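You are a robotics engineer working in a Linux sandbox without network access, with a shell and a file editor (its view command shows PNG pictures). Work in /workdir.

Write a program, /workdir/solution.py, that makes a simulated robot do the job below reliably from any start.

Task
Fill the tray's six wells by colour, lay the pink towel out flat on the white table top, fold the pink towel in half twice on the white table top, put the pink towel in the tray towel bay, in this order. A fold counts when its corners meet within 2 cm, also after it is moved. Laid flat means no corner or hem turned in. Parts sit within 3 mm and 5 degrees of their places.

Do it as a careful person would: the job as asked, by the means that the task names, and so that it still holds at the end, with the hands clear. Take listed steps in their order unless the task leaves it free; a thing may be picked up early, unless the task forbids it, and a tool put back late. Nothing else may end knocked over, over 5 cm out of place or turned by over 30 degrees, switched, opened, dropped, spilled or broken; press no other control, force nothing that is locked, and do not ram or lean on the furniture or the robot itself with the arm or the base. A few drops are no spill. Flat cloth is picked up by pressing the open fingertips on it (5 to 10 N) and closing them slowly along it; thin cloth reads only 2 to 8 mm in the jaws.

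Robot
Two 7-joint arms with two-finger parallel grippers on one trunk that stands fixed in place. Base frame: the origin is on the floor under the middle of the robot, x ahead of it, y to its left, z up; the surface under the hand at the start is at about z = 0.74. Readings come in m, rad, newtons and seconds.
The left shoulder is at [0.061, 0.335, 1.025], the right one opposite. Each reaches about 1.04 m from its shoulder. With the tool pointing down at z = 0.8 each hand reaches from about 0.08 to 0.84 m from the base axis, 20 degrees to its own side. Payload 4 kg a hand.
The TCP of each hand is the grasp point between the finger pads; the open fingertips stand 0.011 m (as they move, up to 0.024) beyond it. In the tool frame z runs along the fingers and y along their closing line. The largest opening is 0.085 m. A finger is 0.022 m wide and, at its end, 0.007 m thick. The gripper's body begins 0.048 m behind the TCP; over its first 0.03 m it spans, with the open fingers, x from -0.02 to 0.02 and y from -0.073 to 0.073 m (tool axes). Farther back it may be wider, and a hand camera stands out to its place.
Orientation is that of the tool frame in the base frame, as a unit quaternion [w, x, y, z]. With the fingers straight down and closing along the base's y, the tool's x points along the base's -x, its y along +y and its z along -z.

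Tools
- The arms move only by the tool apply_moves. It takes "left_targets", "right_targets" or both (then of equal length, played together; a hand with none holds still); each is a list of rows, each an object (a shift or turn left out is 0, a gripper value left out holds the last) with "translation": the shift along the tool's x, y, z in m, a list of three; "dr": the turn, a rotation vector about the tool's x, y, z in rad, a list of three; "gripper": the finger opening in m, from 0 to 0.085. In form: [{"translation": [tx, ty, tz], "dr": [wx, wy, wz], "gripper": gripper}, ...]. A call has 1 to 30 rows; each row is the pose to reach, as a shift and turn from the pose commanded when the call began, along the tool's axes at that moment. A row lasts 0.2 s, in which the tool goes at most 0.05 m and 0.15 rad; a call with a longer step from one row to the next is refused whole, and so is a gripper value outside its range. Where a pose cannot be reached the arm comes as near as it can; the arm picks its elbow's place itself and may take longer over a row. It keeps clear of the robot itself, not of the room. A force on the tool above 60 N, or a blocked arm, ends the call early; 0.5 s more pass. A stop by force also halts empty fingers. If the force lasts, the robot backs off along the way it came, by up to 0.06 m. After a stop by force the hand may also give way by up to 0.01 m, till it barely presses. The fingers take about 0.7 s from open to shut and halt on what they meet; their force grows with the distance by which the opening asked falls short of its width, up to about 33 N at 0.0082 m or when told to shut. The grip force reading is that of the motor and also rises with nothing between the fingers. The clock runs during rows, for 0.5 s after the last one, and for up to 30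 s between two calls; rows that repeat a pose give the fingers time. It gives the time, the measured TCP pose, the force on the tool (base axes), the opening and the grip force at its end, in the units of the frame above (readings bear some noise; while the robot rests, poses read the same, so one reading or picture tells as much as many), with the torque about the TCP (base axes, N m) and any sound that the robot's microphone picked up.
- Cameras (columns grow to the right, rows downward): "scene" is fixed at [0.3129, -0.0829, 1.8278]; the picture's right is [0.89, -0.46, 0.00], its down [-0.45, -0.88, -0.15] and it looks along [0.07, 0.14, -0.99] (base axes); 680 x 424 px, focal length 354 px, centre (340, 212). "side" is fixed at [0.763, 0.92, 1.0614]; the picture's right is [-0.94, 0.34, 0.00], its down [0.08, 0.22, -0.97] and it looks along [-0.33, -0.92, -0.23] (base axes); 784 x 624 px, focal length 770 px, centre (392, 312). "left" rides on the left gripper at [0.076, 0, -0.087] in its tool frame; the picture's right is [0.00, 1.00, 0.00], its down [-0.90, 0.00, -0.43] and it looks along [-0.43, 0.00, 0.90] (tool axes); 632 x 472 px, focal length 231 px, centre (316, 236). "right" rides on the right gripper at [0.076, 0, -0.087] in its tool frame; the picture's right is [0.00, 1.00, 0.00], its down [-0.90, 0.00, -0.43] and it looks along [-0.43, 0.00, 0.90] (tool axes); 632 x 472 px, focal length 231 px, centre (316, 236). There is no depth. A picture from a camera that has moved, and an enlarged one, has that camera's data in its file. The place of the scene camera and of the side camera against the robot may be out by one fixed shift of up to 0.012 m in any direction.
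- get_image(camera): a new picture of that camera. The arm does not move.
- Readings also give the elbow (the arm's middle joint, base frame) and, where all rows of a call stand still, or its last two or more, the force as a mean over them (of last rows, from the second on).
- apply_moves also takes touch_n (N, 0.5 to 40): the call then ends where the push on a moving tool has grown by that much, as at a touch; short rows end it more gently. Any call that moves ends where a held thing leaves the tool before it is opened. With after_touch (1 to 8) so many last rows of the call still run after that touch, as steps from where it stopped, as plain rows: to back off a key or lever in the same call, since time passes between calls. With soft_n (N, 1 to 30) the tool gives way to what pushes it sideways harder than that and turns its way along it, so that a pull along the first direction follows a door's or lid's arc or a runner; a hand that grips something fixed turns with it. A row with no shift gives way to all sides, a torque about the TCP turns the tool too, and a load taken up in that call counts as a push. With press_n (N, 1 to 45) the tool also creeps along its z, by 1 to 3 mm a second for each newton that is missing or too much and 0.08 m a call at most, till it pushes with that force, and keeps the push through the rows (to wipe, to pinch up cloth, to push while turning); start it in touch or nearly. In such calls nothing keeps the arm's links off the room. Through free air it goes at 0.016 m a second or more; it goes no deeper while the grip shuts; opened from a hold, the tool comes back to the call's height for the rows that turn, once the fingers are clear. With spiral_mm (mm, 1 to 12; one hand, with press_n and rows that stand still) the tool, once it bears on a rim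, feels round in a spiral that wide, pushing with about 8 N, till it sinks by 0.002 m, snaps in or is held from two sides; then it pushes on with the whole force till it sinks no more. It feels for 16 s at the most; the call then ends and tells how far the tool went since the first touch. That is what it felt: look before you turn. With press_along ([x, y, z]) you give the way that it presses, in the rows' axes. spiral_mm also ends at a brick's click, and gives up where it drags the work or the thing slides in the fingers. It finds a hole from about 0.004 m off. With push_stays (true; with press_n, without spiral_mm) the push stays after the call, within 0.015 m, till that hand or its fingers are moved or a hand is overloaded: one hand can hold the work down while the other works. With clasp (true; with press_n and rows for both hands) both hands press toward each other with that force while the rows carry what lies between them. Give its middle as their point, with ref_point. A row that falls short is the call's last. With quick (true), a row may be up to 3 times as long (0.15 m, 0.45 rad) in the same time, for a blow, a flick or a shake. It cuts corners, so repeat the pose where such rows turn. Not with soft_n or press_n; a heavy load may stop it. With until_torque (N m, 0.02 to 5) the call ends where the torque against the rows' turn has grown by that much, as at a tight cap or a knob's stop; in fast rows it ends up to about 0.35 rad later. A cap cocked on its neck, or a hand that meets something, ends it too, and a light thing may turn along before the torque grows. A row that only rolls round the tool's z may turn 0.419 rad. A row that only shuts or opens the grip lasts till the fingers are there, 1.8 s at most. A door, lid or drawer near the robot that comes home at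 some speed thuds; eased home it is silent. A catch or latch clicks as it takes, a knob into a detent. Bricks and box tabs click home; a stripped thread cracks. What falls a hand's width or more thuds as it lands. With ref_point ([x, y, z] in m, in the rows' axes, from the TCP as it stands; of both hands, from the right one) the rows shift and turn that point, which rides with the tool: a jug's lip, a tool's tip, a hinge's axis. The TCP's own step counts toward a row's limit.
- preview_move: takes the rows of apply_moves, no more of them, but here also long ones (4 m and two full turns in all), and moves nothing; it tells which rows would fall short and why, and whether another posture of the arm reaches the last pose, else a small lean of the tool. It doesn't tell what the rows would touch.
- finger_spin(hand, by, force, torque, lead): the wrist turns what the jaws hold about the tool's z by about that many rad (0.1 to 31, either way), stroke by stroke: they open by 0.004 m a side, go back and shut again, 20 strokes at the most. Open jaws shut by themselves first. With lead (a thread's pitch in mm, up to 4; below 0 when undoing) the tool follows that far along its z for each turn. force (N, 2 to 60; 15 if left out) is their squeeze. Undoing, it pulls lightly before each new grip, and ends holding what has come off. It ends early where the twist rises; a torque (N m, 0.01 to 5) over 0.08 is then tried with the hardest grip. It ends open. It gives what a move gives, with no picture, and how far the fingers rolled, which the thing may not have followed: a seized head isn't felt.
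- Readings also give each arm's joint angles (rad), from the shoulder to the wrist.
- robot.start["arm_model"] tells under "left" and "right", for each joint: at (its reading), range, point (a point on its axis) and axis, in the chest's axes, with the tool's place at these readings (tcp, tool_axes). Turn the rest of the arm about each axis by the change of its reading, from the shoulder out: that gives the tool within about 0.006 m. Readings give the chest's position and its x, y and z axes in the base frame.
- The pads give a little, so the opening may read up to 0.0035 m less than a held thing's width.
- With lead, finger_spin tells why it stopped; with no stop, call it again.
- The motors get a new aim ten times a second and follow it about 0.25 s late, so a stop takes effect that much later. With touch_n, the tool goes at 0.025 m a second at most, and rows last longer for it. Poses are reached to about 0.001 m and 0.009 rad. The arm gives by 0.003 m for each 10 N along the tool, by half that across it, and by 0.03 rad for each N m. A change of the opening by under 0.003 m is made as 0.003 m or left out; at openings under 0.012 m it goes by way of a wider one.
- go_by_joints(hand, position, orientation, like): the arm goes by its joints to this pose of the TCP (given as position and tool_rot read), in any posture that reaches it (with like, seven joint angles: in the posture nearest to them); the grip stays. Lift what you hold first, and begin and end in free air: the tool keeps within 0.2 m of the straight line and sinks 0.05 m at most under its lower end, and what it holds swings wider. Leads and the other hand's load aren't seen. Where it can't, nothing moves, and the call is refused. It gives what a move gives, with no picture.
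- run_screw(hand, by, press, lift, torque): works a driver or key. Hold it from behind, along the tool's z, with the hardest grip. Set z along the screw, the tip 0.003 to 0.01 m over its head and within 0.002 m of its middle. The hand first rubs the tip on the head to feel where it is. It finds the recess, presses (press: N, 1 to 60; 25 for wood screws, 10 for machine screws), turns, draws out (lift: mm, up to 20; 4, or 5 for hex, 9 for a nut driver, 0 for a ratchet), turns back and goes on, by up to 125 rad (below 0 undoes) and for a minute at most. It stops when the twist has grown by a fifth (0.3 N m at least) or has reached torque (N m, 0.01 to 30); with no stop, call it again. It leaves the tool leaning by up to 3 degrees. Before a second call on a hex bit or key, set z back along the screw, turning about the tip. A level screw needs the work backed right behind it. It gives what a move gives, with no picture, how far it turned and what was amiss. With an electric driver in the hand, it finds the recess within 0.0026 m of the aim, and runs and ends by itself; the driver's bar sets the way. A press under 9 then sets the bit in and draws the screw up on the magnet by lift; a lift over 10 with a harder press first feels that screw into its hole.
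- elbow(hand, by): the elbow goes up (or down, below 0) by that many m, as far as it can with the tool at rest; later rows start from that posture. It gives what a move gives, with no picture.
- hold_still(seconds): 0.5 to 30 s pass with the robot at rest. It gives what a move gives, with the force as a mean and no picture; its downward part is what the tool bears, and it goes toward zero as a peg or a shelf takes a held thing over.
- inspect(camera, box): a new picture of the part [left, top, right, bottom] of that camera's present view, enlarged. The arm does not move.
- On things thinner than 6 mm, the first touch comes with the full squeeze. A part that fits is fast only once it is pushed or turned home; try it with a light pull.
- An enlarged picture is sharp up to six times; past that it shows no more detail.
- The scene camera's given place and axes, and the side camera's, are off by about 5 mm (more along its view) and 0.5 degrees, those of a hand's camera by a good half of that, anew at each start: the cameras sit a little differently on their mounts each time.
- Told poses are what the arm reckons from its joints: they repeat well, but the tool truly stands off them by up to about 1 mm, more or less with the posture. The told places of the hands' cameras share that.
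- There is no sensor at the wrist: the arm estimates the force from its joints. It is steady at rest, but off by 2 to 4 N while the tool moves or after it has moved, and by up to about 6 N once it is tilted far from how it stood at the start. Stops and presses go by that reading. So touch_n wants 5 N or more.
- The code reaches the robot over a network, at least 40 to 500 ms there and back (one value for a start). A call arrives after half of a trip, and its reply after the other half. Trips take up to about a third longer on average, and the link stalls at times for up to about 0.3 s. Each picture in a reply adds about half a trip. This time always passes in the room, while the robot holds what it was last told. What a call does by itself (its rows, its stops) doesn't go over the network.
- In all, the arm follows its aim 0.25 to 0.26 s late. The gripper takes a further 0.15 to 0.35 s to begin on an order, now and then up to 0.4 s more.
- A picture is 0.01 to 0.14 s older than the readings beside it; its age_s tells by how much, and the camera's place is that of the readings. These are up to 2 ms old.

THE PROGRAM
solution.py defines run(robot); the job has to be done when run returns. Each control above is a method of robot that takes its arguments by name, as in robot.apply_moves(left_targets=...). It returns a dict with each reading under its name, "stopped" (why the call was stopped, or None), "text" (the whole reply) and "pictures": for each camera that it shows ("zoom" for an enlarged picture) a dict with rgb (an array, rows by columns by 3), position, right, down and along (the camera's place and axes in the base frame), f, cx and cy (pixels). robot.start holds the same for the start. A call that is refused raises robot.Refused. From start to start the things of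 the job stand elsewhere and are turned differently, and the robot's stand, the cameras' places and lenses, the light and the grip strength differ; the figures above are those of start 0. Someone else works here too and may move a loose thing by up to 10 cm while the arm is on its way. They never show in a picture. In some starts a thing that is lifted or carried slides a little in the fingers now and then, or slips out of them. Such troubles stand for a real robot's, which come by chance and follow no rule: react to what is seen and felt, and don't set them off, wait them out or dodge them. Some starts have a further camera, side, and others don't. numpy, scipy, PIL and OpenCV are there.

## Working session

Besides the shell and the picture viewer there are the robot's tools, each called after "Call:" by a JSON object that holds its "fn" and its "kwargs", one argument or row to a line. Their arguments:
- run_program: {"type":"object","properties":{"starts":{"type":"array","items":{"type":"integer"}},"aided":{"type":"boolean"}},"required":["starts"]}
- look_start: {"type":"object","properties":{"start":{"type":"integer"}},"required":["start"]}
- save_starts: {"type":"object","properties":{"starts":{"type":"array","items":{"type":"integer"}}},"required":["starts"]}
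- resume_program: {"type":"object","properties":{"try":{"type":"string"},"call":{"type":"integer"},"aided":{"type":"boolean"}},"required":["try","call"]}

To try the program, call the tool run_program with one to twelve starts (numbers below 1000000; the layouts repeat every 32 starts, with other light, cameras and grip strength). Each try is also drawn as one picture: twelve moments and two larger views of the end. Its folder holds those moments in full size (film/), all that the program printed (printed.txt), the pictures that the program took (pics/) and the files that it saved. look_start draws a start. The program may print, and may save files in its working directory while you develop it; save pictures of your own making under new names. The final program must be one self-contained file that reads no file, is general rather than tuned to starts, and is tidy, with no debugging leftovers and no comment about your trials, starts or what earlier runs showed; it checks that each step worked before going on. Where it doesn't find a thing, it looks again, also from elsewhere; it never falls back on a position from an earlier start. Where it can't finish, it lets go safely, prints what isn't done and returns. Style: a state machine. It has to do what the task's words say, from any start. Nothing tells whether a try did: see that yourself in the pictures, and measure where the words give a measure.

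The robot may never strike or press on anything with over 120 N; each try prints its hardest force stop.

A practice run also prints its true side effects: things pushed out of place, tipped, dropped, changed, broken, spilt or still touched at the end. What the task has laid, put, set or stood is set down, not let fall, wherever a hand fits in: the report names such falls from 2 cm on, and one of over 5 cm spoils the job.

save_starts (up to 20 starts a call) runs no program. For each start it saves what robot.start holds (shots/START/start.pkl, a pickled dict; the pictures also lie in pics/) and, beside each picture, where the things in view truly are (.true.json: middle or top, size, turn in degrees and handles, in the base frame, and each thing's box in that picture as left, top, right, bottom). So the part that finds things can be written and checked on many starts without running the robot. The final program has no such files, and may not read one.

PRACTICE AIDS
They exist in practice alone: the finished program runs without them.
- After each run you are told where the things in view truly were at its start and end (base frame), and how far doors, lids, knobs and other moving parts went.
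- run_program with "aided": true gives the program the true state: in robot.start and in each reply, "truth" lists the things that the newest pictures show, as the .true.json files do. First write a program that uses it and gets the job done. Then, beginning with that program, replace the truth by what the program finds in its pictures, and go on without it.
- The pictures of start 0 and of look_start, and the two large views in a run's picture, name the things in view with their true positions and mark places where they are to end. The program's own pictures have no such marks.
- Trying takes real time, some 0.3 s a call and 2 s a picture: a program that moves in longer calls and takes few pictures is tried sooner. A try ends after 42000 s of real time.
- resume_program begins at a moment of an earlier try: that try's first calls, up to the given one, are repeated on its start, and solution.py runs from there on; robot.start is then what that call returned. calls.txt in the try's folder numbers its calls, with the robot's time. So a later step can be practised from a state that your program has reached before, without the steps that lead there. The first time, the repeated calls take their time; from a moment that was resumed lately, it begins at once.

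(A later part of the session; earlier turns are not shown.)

View /workdir/dev/m1.png

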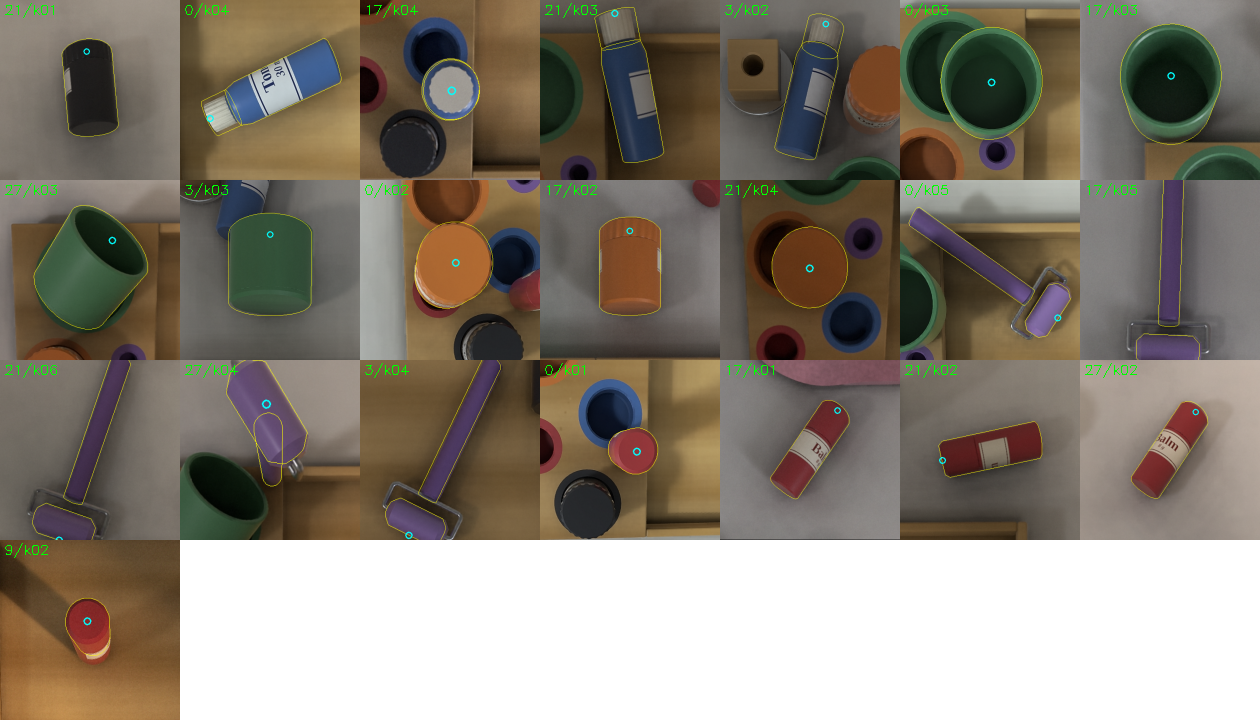

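```bash
cd /workdir/dev; wc src/*; cat src/00_head.py src/10_motion.py
```

```text
    61    218   1582 src/00_head.py
   198   1042   9012 src/10_motion.py
   253   1609  12994 src/20_vision.py
   319   1820  15357 src/30_things.py
   106    716   5643 src/35_astray.py
   366   2038  19154 src/40_wells.py
   203   1382  11181 src/50_relief.py
   364   2150  19093 src/60_spread.py
   316   2123  18670 src/70_fold.py
    68    308   3249 src/90_job.py
  2254  13406 115935 total
"""Fill the tray's wells by colour, lay the towel flat, fold it twice and put it in the bay.

The job is a state machine (see Job.STATES). Every place that a hand goes to is
measured in pictures of the present start; only the shapes and colours of the
things and the robot's own build are known beforehand. Units: m, rad, N, s.
"""
import functools
import itertools
import math
from dataclasses import dataclass

import cv2
import numpy as np
from scipy.optimize import least_squares
from scipy.spatial.transform import Rotation

HANDS = ("left", "right")
SIDES = {"left": 1, "right": -1}
UP = np.array([0.0, 0.0, 1.0])
TABLE_Z = 0.74


class Setback(Exception):
    """A step did not work; the state machine decides how to go on."""


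def unit(v):
    v = np.asarray(v, float)
    return v / np.maximum(np.linalg.norm(v, axis=-1, keepdims=True), 1e-12)


def norm(v):
    return np.linalg.norm(v, axis=-1)


def at_height(xy, z):
    xy = np.asarray(xy, float)[..., :2]
    return np.concatenate([xy, np.broadcast_to(z, xy.shape[:-1])[..., None]], -1)


def heading(angle):
    return np.stack([np.cos(angle), np.sin(angle)], -1)


def angle_of(v):
    return math.atan2(v[1], v[0])


def left_of(v):
    """The level vector a quarter turn anticlockwise from v."""
    return np.stack([-v[..., 1], v[..., 0]], -1)


def nearest_turn(angle, to, period=2 * math.pi):
    """The angle, changed by whole periods to lie nearest to another."""
    return to + (angle - to + period / 2) % period - period / 2


def turn_about(rotvec):
    return Rotation.from_rotvec(rotvec).as_matrix()


# ------------------------------------------------------------------ the arms

TOOL_DOWN = np.diag([-1.0, 1.0, -1.0])
FULL_OPEN = 0.085
ROW_TIME = 0.2
MAX_ROWS = 30
WRIST_TO_TCP = 0.309
WRIST_RANGE = (0.262, 0.718)      # distance of the wrist from the shoulder
YAW_RANGE = math.radians(135)     # to either side of the last joint's middle


def tip_length(opening):
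    """How far the fingertips stand beyond the TCP; they swing on links."""
    return math.sqrt(0.057 ** 2 - (opening / 2 - 0.006) ** 2) - 0.0327


def hand_boxes(opening):
    """The hand as boxes in the tool frame: an array of (low corner, high corner)."""
    gap, tip = opening / 2, tip_length(opening)
    finger = [((-0.011, gap, tip - 0.010), (0.011, gap + 0.008, tip)),
              ((-0.011, gap, tip - 0.036), (0.011, gap + 0.015, tip - 0.010)),
              ((-0.020, gap, -0.05), (0.020, min(gap + 0.042, 0.074), tip - 0.036))]
    mirrored = [((a[0], -b[1], a[2]), (b[0], -a[1], b[2])) for a, b in finger]
    rest = [((-0.022, -0.074, -0.085), (0.022, 0.074, -0.048)),
            ((-0.047, -0.047, -0.300), (0.047, 0.047, -0.075)),
            ((-0.072, -0.018, -0.115), (-0.030, 0.018, -0.072)),
            ((0.040, -0.020, -0.125), (0.105, 0.020, -0.072))]
    return np.array(finger + mirrored + rest)


class Pose:
    """A place of the TCP. The tool points down, turned by yaw about the vertical
    (not wrapped), then leant so that the fingers point along the level vector lean."""

    def __init__(self, xyz, yaw, lean=(0.0, 0.0), grip=None):
        self.xyz = np.array(xyz, float)
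        self.yaw = float(yaw)
        self.lean = np.array(lean, float)
        self.grip = grip

    @classmethod
    def of(cls, xyz, rot, near_yaw):
        z = rot[:, 2]
        lean = unit(z[:2]) * math.atan2(norm(z[:2]), -z[2])
        level = turn_about([lean[1], -lean[0], 0.0]).T @ rot @ TOOL_DOWN
        return cls(xyz, nearest_turn(angle_of(level[:, 0]), near_yaw), lean)

    def rot(self):
        return turn_about([self.lean[1], -self.lean[0], 0.0]) @ turn_about(UP * self.yaw) @ TOOL_DOWN

    def but(self, xyz=None, z=None, by=0.0, yaw=None, lean=None, grip=None):
        xyz = self.xyz if xyz is None else xyz
        return Pose((xyz if z is None else at_height(xyz, z)) + np.asarray(by),
                    self.yaw if yaw is None else yaw, self.lean if lean is None else lean, grip)

    def towards(self, other, share):
        return Pose(self.xyz + share * (other.xyz - self.xyz), self.yaw + share * (other.yaw - self.yaw),
                    self.lean + share * (other.lean - self.lean), other.grip)

    def turn_to(self, other):
        return math.hypot(other.yaw - self.yaw, norm(other.lean - self.lean))

    def clearance(self, opening, points):
        """The distance of each point from the hand."""
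        local = ((points - self.xyz) @ self.rot)[:, None]
        boxes = hand_boxes(opening)
        return norm(np.maximum(np.maximum(boxes[:, 0] - local, local - boxes[:, 1]), 0)).min(1)


class Arms:
    """Moves the hands along paths of poses and keeps their latest readings."""

    def __init__(self, robot):
        self.robot = robot
        self.reading = robot.start
        chest = np.array(robot.start["chest position"])
        self.shoulder = {h: chest + robot.start["arm_model"][h]["point"][1] for h in HANDS}
        self.opening = {h: FULL_OPEN for h in HANDS}
        self.aim = {}
        for h in HANDS:
            self.forget_aim(h)

    def pose(self, hand):
        """The measured pose."""
        w, x, y, z = self.reading[hand + "_tool_rot"]
        near = self.aim[hand].yaw if hand in self.aim else self.yaw_by_joints(hand)
        return Pose.of(self.reading[hand + "_position"], Rotation.from_quat([x, y, z, w]).as_matrix(), near)

    def yaw_by_joints(self, hand):
        roll = self.reading[hand + "_joint angles"][6] * -SIDES[hand]
        return self.middle_yaw(hand, self.reading[hand + "_position"]) + roll

    def forget_aim(self, hand):
        self.aim.pop(hand, None)
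        self.aim[hand] = self.pose(hand)

    def width(self, hand):
        return self.reading[hand + "_grip_width"]

    def middle_yaw(self, hand, xy):
        """The yaw at which the last joint is in the middle of its range."""
        return angle_of(np.asarray(xy)[:2] - self.shoulder[hand][:2]) - math.pi

    def reaches(self, hand, pose):
        wrist = pose.xyz - WRIST_TO_TCP * pose.rot[:, 2]
        return (WRIST_RANGE[0] <= norm(wrist - self.shoulder[hand]) <= WRIST_RANGE[1]
                and abs(pose.yaw - self.middle_yaw(hand, wrist)) <= YAW_RANGE)

    def leant_into_reach(self, hand, pose):
        """The pose, leant as little as it takes for the arm to get there."""
        outward = unit((pose.xyz - self.shoulder[hand])[:2])
        for lean in sorted(np.arange(-0.5, 1.1, 0.04), key=abs):
            leant = pose.but(lean=pose.lean + lean * outward, grip=pose.grip)
            if self.reaches(hand, leant):
                return leant
        return pose

    def move(self, paths, speed=0.24, rest=0, **options):
        """Goes through the poses given for each hand, all hands in step. Returns why
        it was stopped, or None; a pose that is not reached counts as a stop."""
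        tracks = self._tracks({h: p if isinstance(p, list) else [p] for h, p in paths.items()}, speed, rest)
        count = len(next(iter(tracks.values())))
        start = 0
        while start < count:
            end = start + 1
            while end < min(count, start + MAX_ROWS) and all(
                    self.aim[h].turn_to(t[end]) < 2.9 for h, t in tracks.items()):
                end += 1
            stopped = self._play({h: t[start:end] for h, t in tracks.items()}, options)
            if stopped:
                return stopped
            start = end
        return None

    def _tracks(self, paths, speed, rest):
        tracks = {h: [] for h in paths}
        last = {h: self.aim[h] for h in paths}
        for goals in zip(*paths.values()):
            goals = dict(zip(paths, goals))
            rows = max(max(norm(g.xyz - last[h].xyz) / (speed * ROW_TIME), last[h].turn_to(g) / 0.14)
                       for h, g in goals.items())
            rows = max(1, math.ceil(rows))
            for h, goal in goals.items():
                tracks[h] += [last[h].towards(goal, (i + 1) / rows) for i in range(rows)]
            last = goals
        return {h: t + t[-1:] * rest for h, t in tracks.items()}

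    def _play(self, tracks, options):
        targets = {}
        for h, track in tracks.items():
            aim = self.aim[h]
            rows = targets[h + "_targets"] = []
            for pose in track:
                rows.append({"translation": (aim.rot.T @ (pose.xyz - aim.xyz)).tolist(),
                             "dr": Rotation.from_matrix(aim.rot.T @ pose.rot).as_rotvec().tolist()})
                if pose.grip is not None:
                    rows[-1]["gripper"] = self.opening[h] = float(np.clip(pose.grip, 0, FULL_OPEN))
        self.reading = self.robot.apply_moves(**targets, **options)
        stopped = self.reading["stopped"]
        if not stopped and "out of reach" in self.reading["text"]:
            stopped = "out of reach"
        for h, track in tracks.items():
            measured = self.pose(h) if stopped else Pose.of(self.pose(h).xyz, self.pose(h).rot, track[-1].yaw)
            settled = not stopped and not options and norm(measured.xyz - track[-1].xyz) < 0.002
            self.aim[h] = track[-1].towards(measured, 0.3 if settled else 1.0)
        return stopped

    def go(self, paths, **options):
        """A move that has to get to its end."""
        stopped = self.move(paths, **options)
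        if stopped:
            raise Setback("a move was stopped: " + stopped)

    def grip(self, hand, opening):
        return self.move({hand: self.aim[hand].but(grip=opening)})

    def easy_joints(self, hand, pose):
        """Roughly the joint angles that reach a pose with the elbow up."""
        middle = self.middle_yaw(hand, pose.xyz)
        return [-SIDES[hand] * (middle + math.pi), 0.5, 0.0, 1.5, 0.0, 1.1, -SIDES[hand] * (pose.yaw - middle)]

    def wound_up(self, hand):
        """Whether the shoulder has drifted far from its easy posture."""
        joints = self.reading[hand + "_joint angles"]
        return abs(joints[0] - self.easy_joints(hand, self.aim[hand])[0]) > 1.3 or joints[1] < 0.1

    def swing(self, hand, pose):
        """Goes through free air by the joints and ends in the easy posture."""
        x, y, z, w = Rotation.from_matrix(pose.rot).as_quat().tolist()
        try:
            self.reading = self.robot.go_by_joints(hand=hand, position=pose.xyz.tolist(),
                                                   orientation=[w, x, y, z], like=self.easy_joints(hand, pose))
        except self.robot.Refused as refusal:
            raise Setback(f"the {hand} arm finds no way: {refusal}") from None
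        self.forget_aim(hand)
```

```bash
cd /workdir/dev; cat src/20_vision.py src/30_things.py
```

```text
# ------------------------------------------------------------------ the cameras

# Hue (degrees) and saturation of the log colour ratios, after white balance: the range
# of the hue, then the least saturation where a gloss pales it, the usual least and the most.
COLOURS = {"green": (135, 205, 0.12, 0.22, 9.0), "orange": (44, 68, 0.30, 0.74, 9.0),
           "red": (4, 42, 0.30, 0.66, 9.0), "blue": (215, 264, 0.12, 0.30, 9.0),
           "purple": (266, 325, 0.12, 0.21, 9.0), "wood": (60, 88, 0.30, 0.36, 0.88),
           "pink": (-14, 38, 0.14, 0.19, 0.72)}


def colour_terms(rgb, white):
    """Hue, saturation and log brightness of pixels, against the table's white."""
    r, g, b = np.moveaxis(np.log((rgb + 2.0) / (white + 2.0)), -1, 0)
    across, along = r - g, 1.155 * ((r + g) / 2 - b)
    return (np.degrees(np.arctan2(along, across)) + 30) % 360 - 30, np.hypot(across, along), (r + g + b) / 3


def has_colour(terms, colour, pale=False):
    hue, saturation, brightness = terms
    if colour == "black":
        return (brightness < (-0.7 if pale else -0.9)) & (saturation < (0.42 if pale else 0.36))
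    hue_from, hue_to, palest, least, most = COLOURS[colour]
    return (hue > hue_from) & (hue < hue_to) & (saturation > (palest if pale else least)) & (saturation < most)


class View:
    """One picture with its camera. mount is the camera's own small shift and turn."""

    def __init__(self, picture, white, mount=np.zeros(6)):
        self.rgb = cv2.GaussianBlur(picture["rgb"].astype(np.float32), (0, 0), 0.8)
        self.height, self.width = self.rgb.shape[:2]
        self.f = picture["f"]
        self.centre = np.array([picture["cx"], picture["cy"]], float)
        self.told_place = np.array(picture["position"], float)
        self.told_axes = np.array([picture["right"], picture["down"], picture["along"]], float).T
        self.white = white
        self.hidden = np.zeros((self.height, self.width), np.uint8)
        self.remount(mount)

    def remount(self, mount):
        self.place = self.told_place + self.told_axes @ mount[:3]
        self.axes = self.told_axes @ turn_about(mount[3:])

    def project(self, points):
        local = (points - self.place) @ self.axes
        return self.centre + self.f * local[..., :2] / np.maximum(local[..., 2:], 1e-3)

    def rays(self, pixels):
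        return at_height((pixels - self.centre) / self.f, 1.0) @ self.axes.T

    def on_level(self, pixels, z):
        rays = self.rays(pixels)
        return self.place + rays * (z - self.place[2]) / np.minimum(rays[..., 2:], -1e-3)

    def sample(self, image, pixels, outside=0.0):
        """Values of an image of this view at pixels (any shape that ends in 2)."""
        flat = np.clip(pixels.reshape(-1, 2) - 0.5, -9, 9999).astype(np.float32)
        flat = np.pad(flat, ((0, -len(flat) % 512), (0, 0))).reshape(-1, 512, 2)
        values = cv2.remap(image, flat, None, cv2.INTER_LINEAR, borderValue=(outside,) * 4)
        return values.reshape(-1, *image.shape[2:])[:pixels.size // 2].reshape(*pixels.shape[:-1], *image.shape[2:])

    def sees(self, pixels):
        return self.sample(self.hidden, pixels, outside=255) == 0

    def covered_by(self, pieces, margin=0):
        """The pixels that convex pieces in front of the camera take up."""
        covered = np.zeros((self.height, self.width), np.uint8)
        for piece in pieces:
            hull = cv2.convexHull(np.clip(self.project(piece), -2e4, 2e4).astype(np.int32))
            cv2.fillConvexPoly(covered, hull, 255)
            if margin:
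                cv2.polylines(covered, [hull], True, 255, 2 * margin)
        return covered

    def hide(self, pieces, margin=0):
        """Marks what convex pieces take up as not to be used."""
        self.hidden |= self.covered_by(pieces, margin)

    def hide_hand(self, pose, opening):
        for box in hand_boxes(opening)[:-1]:
            corners = np.array(list(itertools.product(*np.maximum(box, [-1, -1, -0.09]).T)))
            points = pose.xyz + corners @ pose.rot.T
            if ((points - self.place) @ self.axes[:, 2]).min() > 0.005:
                self.hide([points], margin=round(self.f * 0.015))

    def terms(self):
        return colour_terms(self.rgb, self.white)

    def mask(self, colour):
        return (has_colour(self.terms, colour) & (self.hidden == 0)).astype(np.float32)

    def balance(self, table_z):
        """Takes the white from the bare table, where enough of it is in view."""
        pixels = np.stack(np.meshgrid(np.arange(4, self.width, 8), np.arange(4, self.height, 8)), -1) + 0.5
        ground = self.on_level(pixels, table_z)
        rgb = self.sample(self.rgb, pixels)
        bare = self.sees(pixels) & (np.abs(ground[..., 0] - 0.58) < 0.3) & (np.abs(ground[..., 1]) < 0.45)
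        if self.white is None:
            pale = bare & (rgb.max(-1) < 1.45 * rgb.min(-1))
            pale = rgb[pale] if pale.sum() > 50 else rgb.reshape(-1, 3)
            redness = np.log((pale[:, 0] + 2) / (pale[:, 1] + 2))
            self.white = np.median(pale[redness < np.percentile(redness, 15) + 0.1], 0)
        _, saturation, brightness = colour_terms(rgb, self.white)
        bare &= (saturation < 0.15) & (brightness > -0.6)
        if bare.mean() > 0.12:
            self.white = np.median(rgb[bare], 0)

    def edges(self, colour, pixels, normals, reach):
        """Looks along the outward normals for the edge at which the colour ends. Returns how
        far from the pixels that is, whether an edge was found, and whether one could be."""
        half = max(2, round(self.f / 200))
        steps = np.arange(-reach - half - 1, reach + half + 2)
        line = pixels[:, None] + steps[:, None] * normals[:, None]
        aside = left_of(normals)[:, None] * half / 4
        rgb = sum(self.sample(self.rgb, line + k * aside) for k in range(-2, 3)) / 5
        seen = self.sees(line)
        coloured = np.cumsum(has_colour(colour_terms(rgb, self.white), colour, pale=True), 1)
        slope = norm(np.gradient(rgb, axis=1))
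        at = np.arange(half + 1, len(steps) - half - 1)
        inside = (coloured[:, at - 1] - coloured[:, at - half - 1]) / half
        outside = (coloured[:, at + half + 1] - coloured[:, at + 1]) / half
        peak = (slope[:, at] >= slope[:, at - 1]) & (slope[:, at] > slope[:, at + 1]) & seen[:, at]
        quality = peak * slope[:, at] / (slope[:, at] + 4) * inside * (1 - 0.6 * outside)
        best = (quality * np.exp(-(steps[at] / reach) ** 2)).argmax(1)
        rows = np.arange(len(pixels))
        before, top, after = (slope[rows, at[best] + k] for k in (-1, 0, 1))
        offset = steps[at[best]] + 0.5 * (after - before) / np.maximum(2 * top - before - after, 1e-6)
        return offset, quality[rows, best] > 0.17, seen[:, len(steps) // 2]


class Eyes:
    """Takes pictures with the hand cameras and the scene camera."""

    def __init__(self, robot, arms):
        self.robot, self.arms = robot, arms
        self.table_z = TABLE_Z
        self.mount = {h: np.zeros(6) for h in (*HANDS, "scene")}
        self.whole = {}

    def _view(self, camera, picture):
        view = View(picture, self.whole[camera].white if camera in self.whole else None, self.mount[camera])
        if camera in HANDS:
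            view.hide_hand(self.arms.pose(camera), self.arms.width(camera))
        return view

    def look(self, camera):
        view = self._view(camera, self.robot.get_image(camera=camera)["pictures"][camera])
        view.balance(self.table_z)
        self.whole[camera] = view
        return view

    def facing(self, xy, distance, leans=((0.0, 0.0),)):
        """Poses of the left hand that have a place in the middle of what its camera sees past the
        fingers, one for each lean, and leant further all alike if the arm's reach calls for it."""
        outward = unit(xy - self.arms.shoulder["left"][:2])
        yaw = nearest_turn(math.pi, self.arms.middle_yaw("left", xy))
        for extra in sorted(np.arange(-0.4, 0.9, 0.04), key=abs):
            poses = [Pose(at_height(xy, self.table_z), yaw, lean + extra * outward) for lean in leans]
            poses = [pose.but(by=-pose.rot @ [0.076 - 0.09 * distance, 0.0, distance - 0.087]) for pose in poses]
            if all(self.arms.reaches("left", pose) for pose in poses):
                return poses
        raise Setback("the left hand cannot look there")

    def close_up(self, whole, camera, points, margin=12):
        """An enlarged picture of the points, from where the whole view was taken."""
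        pixels = whole.project(np.asarray(points).reshape(-1, 3))
        size = np.array([whole.width, whole.height])
        span = size * np.clip(((np.ptp(pixels, axis=0) + 2 * margin) / size).max(), 1 / 5, 1)
        corner = np.clip((pixels.min(0) + pixels.max(0) - span) / 2, 0, size - span)
        box = [int(v) for v in (*corner, *(corner + span))]
        return self._view(camera, self.robot.inspect(camera=camera, box=box)["pictures"]["zoom"])


def resample(outline, count):
    """Evenly spaced places on a closed polygon: the edge each lies on and how far along it."""
    lengths = norm(np.roll(outline, -1, 0) - outline)
    ends = np.cumsum(lengths)
    at = (np.arange(count) + 0.5) / count * ends[-1]
    edge = np.searchsorted(ends, at)
    return edge, 1 - (ends[edge] - at) / lengths[edge]


def silhouette(view, pieces, covers=(), count=110):
    """Points on the outline of convex pieces, clear of those that only cover them, and the
    outline's normals in the picture."""
    pixels = [view.project(p).astype(np.float32) for p in (*pieces, *covers)]
    hulls = [cv2.convexHull(p, returnPoints=False)[:, 0] for p in pixels]
    points, normals = [], []
    for k, (piece, flat, hull) in enumerate(zip(pieces, pixels, hulls)):
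        edge, share = resample(flat[hull], count // len(pieces))
        a, b = hull[edge], np.roll(hull, -1)[edge]
        point = piece[a] + share[:, None] * (piece[b] - piece[a])
        normal = left_of(unit(flat[b] - flat[a]))
        normal *= np.sign(((flat[a] - flat[hull].mean(0)) * normal).sum(1, keepdims=True))
        free = [all(cv2.pointPolygonTest(pixels[j][hulls[j]], tuple(p), True) < -2
                    for j in range(len(pixels)) if j != k) for p in view.project(point).tolist()]
        points.append(point[free])
        normals.append(normal[free])
    return np.vstack(points), np.vstack(normals)


def fit_outline(views, outline, foot, rot, freedoms, reach):
    """Shifts and turns a rigid thing till its outline lies on the edges of its colours.

    outline(view, foot, rot) lists (colour, points, normals); each of the freedoms is a shift
    and a turn about the foot, as large as the doubt in it; reach is how far off the
    outline may be at first. Returns the new foot and rot and the share that fits."""
    freedoms = np.asarray(freedoms, float)
    per_metre = np.mean([view.f / norm(foot - view.place) for view in views])
    fine = max(0.6, 0.00025 * per_metre)
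    amounts = np.zeros(len(freedoms))
    fitting = 0.0
    for scale in (1.0, 1.0, 0.6, 0.35, 0.2, 0.1, 0.0):
        search = max(3, round(scale * reach * per_metre), round(4 * fine))
        twist = amounts @ freedoms
        origin = foot + twist[:3]
        slopes, offsets, visible = [], [], 0
        outlines = [(view, *piece) for view in views for piece in outline(view, origin, turn_about(twist[3:]) @ rot)]
        for view, colour, points, normals in outlines:
            if len(points):
                pixels = view.project(points)
                offset, found, seen = view.edges(colour, pixels, normals, search)
                moved = points + 0.01 * (freedoms[:, None, :3] + np.cross(freedoms[:, None, 3:], points - origin))
                slopes.append((100 * (view.project(moved) - pixels) * normals).sum(-1).T[found])
                offsets.append(offset[found])
                visible += seen.sum()
        if sum(map(len, offsets)) < 8:
            return foot, rot, 0.0
        slopes, offsets = np.vstack(slopes), np.concatenate(offsets)
        step = np.zeros(len(freedoms))
        for width in np.geomspace(max(fine, search / 2), max(fine, search / 6), 4):
            weights = 0.25 / width ** 2 / (1 + ((offsets - slopes @ step) / width) ** 2) ** 2
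            step = np.linalg.solve((slopes.T * weights) @ slopes + np.eye(len(step)),
                                   (slopes.T * weights) @ offsets - amounts)
        amounts = amounts + step
        fitting = (np.abs(offsets - slopes @ step) < 2.5 * fine).sum() / max(visible, 20)
    twist = amounts @ freedoms
    return foot + twist[:3], turn_about(twist[3:]) @ rot, fitting


def shifts(directions, doubt):
    return [np.r_[np.asarray(d) * doubt, 0, 0, 0] for d in directions]


def turns(axes, doubt, pivot=np.zeros(3)):
    """Freedoms to turn about a pivot, which is given from the foot."""
    return [np.r_[np.cross(pivot, a), a] * doubt for a in axes]


LEVEL = np.eye(3)[:2]


# ------------------------------------------------------------------ the parts and the tray

@dataclass(frozen=True)
class Kind:
    """A part's shape: radii at heights above its foot, as far as it has its colour."""
    colour: str
    profile: tuple
    height: float
    grip_at: float      # height of the place that is taken between the pads
    plain_at: tuple     # heights without a label
    label_at: float = None

    @property
    def radius(self):
        return max(r for r, _ in self.profile)

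    @property
    def has_head(self):
        return self.colour == "purple"

    @property
    def flat_top(self):
        return self.profile[-1][1] == self.height

    @property
    def grip_width(self):
        return 2 * (HEAD_RADIUS if self.has_head else self.radius)


HEAD_RADIUS, HEAD_AT, HEAD_HALF = 0.009, 0.104, 0.025
HEAD_PROFILE = ((0.005, -0.018), (0.009, -0.014), (0.009, 0.014), (0.005, 0.018))
KINDS = {k.colour: k for k in (
    Kind("green", ((.026, 0), (.027, .001), (.027, .045), (.026, .046)), .046, .037, (.008, .025, .042)),
    Kind("orange", ((.019, 0), (.020, .001), (.020, .0485), (.0185, .050)), .050, .038, (.006, .040, .048), .028),
    Kind("black", ((.0155, 0), (.0165, .001), (.0165, .0505), (.015, .052)), .052, .039, (.007, .042, .050), .0295),
    Kind("red", ((.010, 0), (.011, .001), (.011, .0595), (.009, .062)), .062, .044, (.008, .045, .058), .030),
    Kind("blue", ((.013, 0), (.014, .001), (.014, .062), (.012, .069)), .086, .050, (.006, .016, .056), .039),
    Kind("purple", ((.005, 0), (.006, .001), (.006, .088)), .113, .091, (.030, .050, .070, .104)))}

TRAY_HEIGHT = 0.024
TRAY_FLOOR = 0.005
RING_WIDTH = 0.006
TRAY_HALF = np.array([0.109, 0.152])    # along the row of wells, and from the bay to the wells
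BAY_SHIFT = -0.044
BAY_HALF = 0.101
CIRCLE = heading(np.linspace(0, 2 * math.pi, 48, endpoint=False))


class Part:
    """A part at a place; the z of rot is its axis, the x that of the roller's head."""

    def __init__(self, kind, foot, rot=np.eye(3)):
        self.kind, self.foot, self.rot = kind, np.array(foot, float), rot

    def at(self, height):
        return self.foot + height * self.rot[:, 2]

    @property
    def tilt(self):
        return math.acos(np.clip(self.rot[2, 2], -1, 1))

    def unlike(self, other):
        """Whether another part of this kind is turned so that its outline is clearly another."""
        alike = np.diag(self.rot.T @ other.rot)
        return (min(alike[2], abs(alike[0])) if self.kind.has_head else abs(alike[2])) < 0.95

    def pieces(self):
        pieces = [np.vstack([at_height(CIRCLE * r, z) for r, z in self.kind.profile])]
        if self.kind.has_head:
            head = np.vstack([at_height(CIRCLE * r, x) for r, x in HEAD_PROFILE])
            pieces.append(head[:, [2, 0, 1]] + UP * HEAD_AT)
        return [self.foot + p @ self.rot.T for p in pieces]

    def cap(self):
        """The piece that stands on the coloured body, if there is one."""
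        radius, body_top = self.kind.profile[-1]
        if self.kind.has_head or self.kind.flat_top:
            return []
        return [self.foot + np.vstack([at_height(CIRCLE * radius, z) for z in (body_top, self.kind.height)]) @ self.rot.T]

    def surface(self):
        """Points all over the part and under its overhang, for keeping clear of it."""
        kind = self.kind
        heights = np.linspace(0, kind.height, round(kind.height / 0.008))
        points = [at_height(CIRCLE[::3] * kind.radius, z) for z in heights]
        if kind.has_head:
            points += [at_height(CIRCLE[::12] * HEAD_RADIUS, x)[:, [2, 0, 1]] + UP * z
                       for x in np.linspace(-HEAD_HALF, HEAD_HALF, 7) for z in (HEAD_AT, 0.08, 0.055)]
        return self.foot + np.vstack(points) @ self.rot.T

    def fitted(self, views, freedoms, reach, above=0.0):
        """The part as its outline above a level fits the pictures best, and the share of it that fits."""
        def outline(view, foot, rot):
            part = Part(self.kind, foot, rot)
            points, normals = silhouette(view, part.pieces(), part.cap())
            return [(self.kind.colour, points[points[:, 2] > above], normals[points[:, 2] > above])]
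        foot, rot, share = fit_outline(views, outline, self.foot, self.rot, freedoms, reach)
        return Part(self.kind, foot, rot), share

    def turned(self, rotvec, height):
        """The part, turned about the place on its axis at a height."""
        rot = turn_about(rotvec) @ self.rot
        return Part(self.kind, self.at(height) - height * rot[:, 2], rot)

    def best_fitted(self, view, freedoms, offsets, swings=np.zeros((1, 3))):
        """The best of several fits that begin at offsets from here, and swung about the place of the grip."""
        fits = [Part(self.kind, self.foot + offset, self.rot).turned(swing, self.kind.grip_at).fitted([view], freedoms, 0.005)
                for offset in offsets for swing in swings]
        return max(fits, key=lambda fit: fit[1] - 8 * norm(fit[0].foot - self.foot))

    def overlap(self, view):
        """How well the part's outline and its colour cover each other near it, 0 to 1."""
        drawn = view.covered_by(self.pieces())
        rim = max(2, round(0.006 * view.f / norm(self.foot - view.place)))
        around = (cv2.dilate(drawn, np.ones((2 * rim + 1,) * 2)) > drawn) & (view.hidden == 0)
        drawn = drawn > view.covered_by(self.cap())
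        inside = drawn & (view.hidden == 0)
        mask = view.mask(self.kind.colour)
        return max(0.0, (mask[inside].sum() - mask[around].sum()) / max(inside.sum(), 0.5 * drawn.sum(), 1))


def standing_scores(view, kind, feet):
    """For each foot, how much the view looks as if the part stood there (NaN if hidden).
    The top counts most, since a glossy side seen from above mirrors the table."""
    mask = view.mask(kind.colour)
    facing = at_height(unit((view.place - feet)[:, :2]), 0.0)[:, None]
    aside = at_height(left_of(facing), 0.0)

    def ring(degrees, radius, heights):
        turn = heading(np.radians(degrees))
        around = feet[:, None] + radius * (turn[:, :1] * facing + turn[:, 1:] * aside)
        return view.project(np.concatenate([around + UP * z for z in heights], 1))
    inner = [ring([-40, 0, 40], 0.8 * kind.radius, kind.plain_at)]
    outer = [ring([-90, 90], kind.radius + 0.007, kind.plain_at[:3])]
    if kind.flat_top:
        inner.append(ring(range(0, 360, 20), kind.radius - 0.003, [kind.height]))
        outer.append(ring(range(105, 256, 30), kind.radius + 0.005, [kind.height]))
    inner, outer = np.concatenate(inner, 1), np.concatenate(outer, 1)
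    scores = view.sample(mask, inner).mean(1) - view.sample(mask, outer).mean(1)
    return np.where(view.sees(inner).mean(1) > 0.8, scores, np.nan)


def find_standing(views, kind, feet):
    """The standing part among the given feet that the views agree on best, or None."""
    scores = np.array([standing_scores(v, kind, feet) for v in views])
    agreed = np.nansum(scores, 0) / (np.isfinite(scores).sum(0) + 0.3)
    best = agreed.argmax()
    if agreed[best] < 0.25:
        return None
    able = [v for v, s in zip(views, scores) if s[best] > 0.2]
    view = min(able, key=lambda v: norm(v.place - feet[best]) / v.f)
    part = Part(kind, feet[best])
    if not kind.flat_top:
        sight = at_height(unit((feet[best] - view.place)[:2]), 0.0)
        spins = np.arange(0, math.pi, math.pi / 12) if kind.has_head else [0.0]

        def likeness(part):
            return sum(part.overlap(v) for v in able)
        part = max((Part(kind, part.foot, turn_about(UP * s)) for s in spins), key=likeness)
        part = max((Part(kind, part.foot + d * sight, part.rot) for d in np.arange(-0.021, 0.022, 0.003)), key=likeness)
    part, _ = part.fitted([view], shifts(LEVEL, 0.004) + turns([UP], 0.3 * kind.has_head), 0.005)
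    return part if part.overlap(view) > 0.2 else None


def grid(low, high, step):
    xs, ys = (np.arange(a, b, step) for a, b in zip(low, high))
    return np.stack(np.meshgrid(xs, ys, indexing="ij"), -1)


class Tray:
    """The tray: the middle of its top, its turn, and each well's place on it by colour."""

    def __init__(self, top, rot, wells):
        self.top, self.rot, self.wells = np.array(top, float), rot, wells

    def place(self, xy, z=0.0):
        return self.top + at_height(xy, z) @ self.rot.T

    def well(self, colour):
        return self.place(self.wells[colour])

    def seat(self, colour):
        return self.place(self.wells[colour], TRAY_FLOOR - TRAY_HEIGHT)

    def ring(self, colour, wider=0.0):
        return self.place(self.wells[colour] + CIRCLE * (KINDS[colour].radius + RING_WIDTH + wider))

    def rings(self):
        return np.vstack([self.ring(c) for c in self.wells])

    def local(self, points):
        return ((at_height(points, 0.0) - self.top) @ self.rot)[..., :2]

    def covers(self, points, margin=0.0):
        return (np.abs(self.local(points)) < TRAY_HALF + margin).all(-1)

    def in_bay(self, points, margin=0.0):
        return (np.abs(self.local(points) - [0.0, BAY_SHIFT]) < BAY_HALF + margin).all(-1)

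    def ground(self, places):
        """The points of the table and of the tray that lie at places."""
        heights = np.select([self.in_bay(places), self.covers(places)], [TRAY_FLOOR - TRAY_HEIGHT, 0.0], -TRAY_HEIGHT)
        return at_height(places, self.top[2] + heights)

    def ring_outline(self, view, colour):
        points = self.ring(colour)
        pixels = view.project(points)
        normals = left_of(unit(np.roll(pixels, -1, 0) - np.roll(pixels, 1, 0)))
        return points, normals * np.sign(((pixels - pixels.mean(0)) * normals).sum())

    def fitted(self, view, reach, colours=None, rise=0.0):
        """The tray as its rings fit the picture best, and the share of them that fits."""
        def outline(view, top, rot):
            return [(c, *Tray(top, rot, self.wells).ring_outline(view, c)) for c in colours or self.wells]
        middle = self.rings().mean(0) - self.top
        freedoms = shifts(LEVEL, reach) + shifts([UP], rise) + turns([UP], 5 * reach, middle)
        top, rot, share = fit_outline([view], outline, self.top, self.rot, freedoms, reach)
        return Tray(top, rot, self.wells), share

    def followed(self, view, reach=0.014):
        """Like fitted, for a tray that may have slid some way."""
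        steps = at_height(grid((-reach, -reach), (reach, reach), 0.002).reshape(-1, 2), 0.0)
        score = -norm(steps)
        for colour in self.wells:
            inside, outside = (view.sample(view.mask(colour), view.project(self.ring(colour, wider) + steps[:, None]))
                               for wider in (-0.003, 0.003))
            score += (inside * (1 - outside)).sum(1)
        return Tray(self.top + steps[score.argmax()], self.rot, self.wells).fitted(view, 0.004)


def plan_map(views, colour, places, z):
    """For each place on a level, the share of the views that show the colour there."""
    shown = seen = 0
    for view in views:
        pixels = view.project(at_height(places, z))
        shown = shown + view.sample(view.mask(colour), pixels)
        seen = seen + view.sees(pixels)
    return (shown / np.maximum(seen, 1)).astype(np.float32)


def largest_patch(mask):
    count, labels, stats, _ = cv2.connectedComponentsWithStats(mask.astype(np.uint8))
    return labels == 1 + stats[1:, cv2.CC_STAT_AREA].argmax() if count > 1 else np.zeros(mask.shape, bool)


def find_tray(views, table_z, wells=None):
    """The tray by its wood, and the wells by their coloured rings unless they are known."""
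    step, top_z = 0.002, table_z + TRAY_HEIGHT
    places = grid((0.15, -0.5), (0.95, 0.7), step)
    wood = cv2.morphologyEx((plan_map(views, "wood", places, top_z) > 0.4).astype(np.uint8),
                            cv2.MORPH_CLOSE, np.ones((3, 3)))
    wood = largest_patch(wood)
    if wood.sum() < 50:
        return None
    middle, sides, degrees = cv2.minAreaRect((places[wood] * 1000).astype(np.float32))
    if np.abs(np.sort(sides) / 2000 - TRAY_HALF).max() > 0.012:
        return None
    rot = turn_about(UP * math.radians(degrees + (90 if sides[0] > sides[1] else 0)))
    tray = Tray(at_height(np.array(middle) / 1000, top_z), rot, wells or {})
    strip = grid((-TRAY_HALF[0], BAY_SHIFT + BAY_HALF), TRAY_HALF, step)

    def colours_on(spots):
        return {c: plan_map(views, c, tray.place(spots), top_z) for c in KINDS}
    ends = [colours_on(strip), colours_on(-strip)]
    amounts = [sum(np.sqrt(m.sum()) for m in end.values()) for end in ends]
    if amounts[1] > amounts[0]:
        tray.rot = rot @ turn_about(UP * math.pi)
    if not wells:
        for colour, shown in ends[int(amounts[1] > amounts[0])].items():
            radius = (KINDS[colour].radius + RING_WIDTH) / step
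            distance = norm(grid((-25, -25), (26, 26), 1))
            disc, around = distance < radius, np.abs(distance - radius - 2) < 1.5
            match = cv2.filter2D(shown, -1, disc / disc.sum() - around / around.sum(), borderType=cv2.BORDER_CONSTANT)
            if match.max() < 0.25:
                return None
            tray.wells[colour] = strip[np.unravel_index(match.argmax(), match.shape)]
    return tray


def calibrate(views, tray):
    """Finds the camera's seat on its mount, the tray's height and the wells' exact places
    from views of the rings from several sides. Returns mount, tray and the misfit."""
    colours = list(tray.wells)
    edges = []
    for view in views:
        pixels, which = [], []
        near, _ = tray.followed(view)
        for k, colour in enumerate(colours):
            alone, share = near.fitted(view, 0.004, [colour], rise=0.008)
            points, normals = alone.ring_outline(view, colour)
            offset, found, _ = view.edges(colour, view.project(points), normals, 4)
            if share > 0.5:
                pixels.append((view.project(points) + offset[:, None] * normals)[found])
                which += [k] * found.sum()
        if pixels:
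            edges.append((view, np.vstack(pixels), np.array(which)))
    if len(edges) < 3 or len(set(np.concatenate([which for _, _, which in edges]))) < len(colours):
        raise Setback("the wells' rings are not seen well enough")
    radii = np.array([KINDS[c].radius + RING_WIDTH for c in colours])
    doubts = np.r_[[0.003] * 3, [0.006] * 3, 0.0003, 0.0003, [0.01] * 2 * len(colours)]
    first = np.array([tray.well(c)[:2] for c in colours])

    def misfits(x):
        values = x * doubts
        centres = first + values[8:].reshape(-1, 2)
        result = []
        for view, pixels, which in edges:
            view.remount(values[:6])
            ground = view.on_level(pixels, tray.top[2] + values[6])[:, :2]
            result.append((norm(ground - centres[which]) - radii[which] - values[7]) / 0.0005)
        return np.concatenate(result + [x])
    solution = least_squares(misfits, np.zeros(len(doubts)), loss="soft_l1")
    values = solution.x * doubts
    centres = at_height(first + values[8:].reshape(-1, 2), 0.0)
    shift = at_height((centres[:, :2] - first).mean(0), values[6])
    wells = dict(zip(colours, ((centres - at_height(tray.top + shift, 0.0)) @ tray.rot)[:, :2]))
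    return values[:6], Tray(tray.top + shift, tray.rot, wells), 0.0005 * np.median(np.abs(solution.fun))
```

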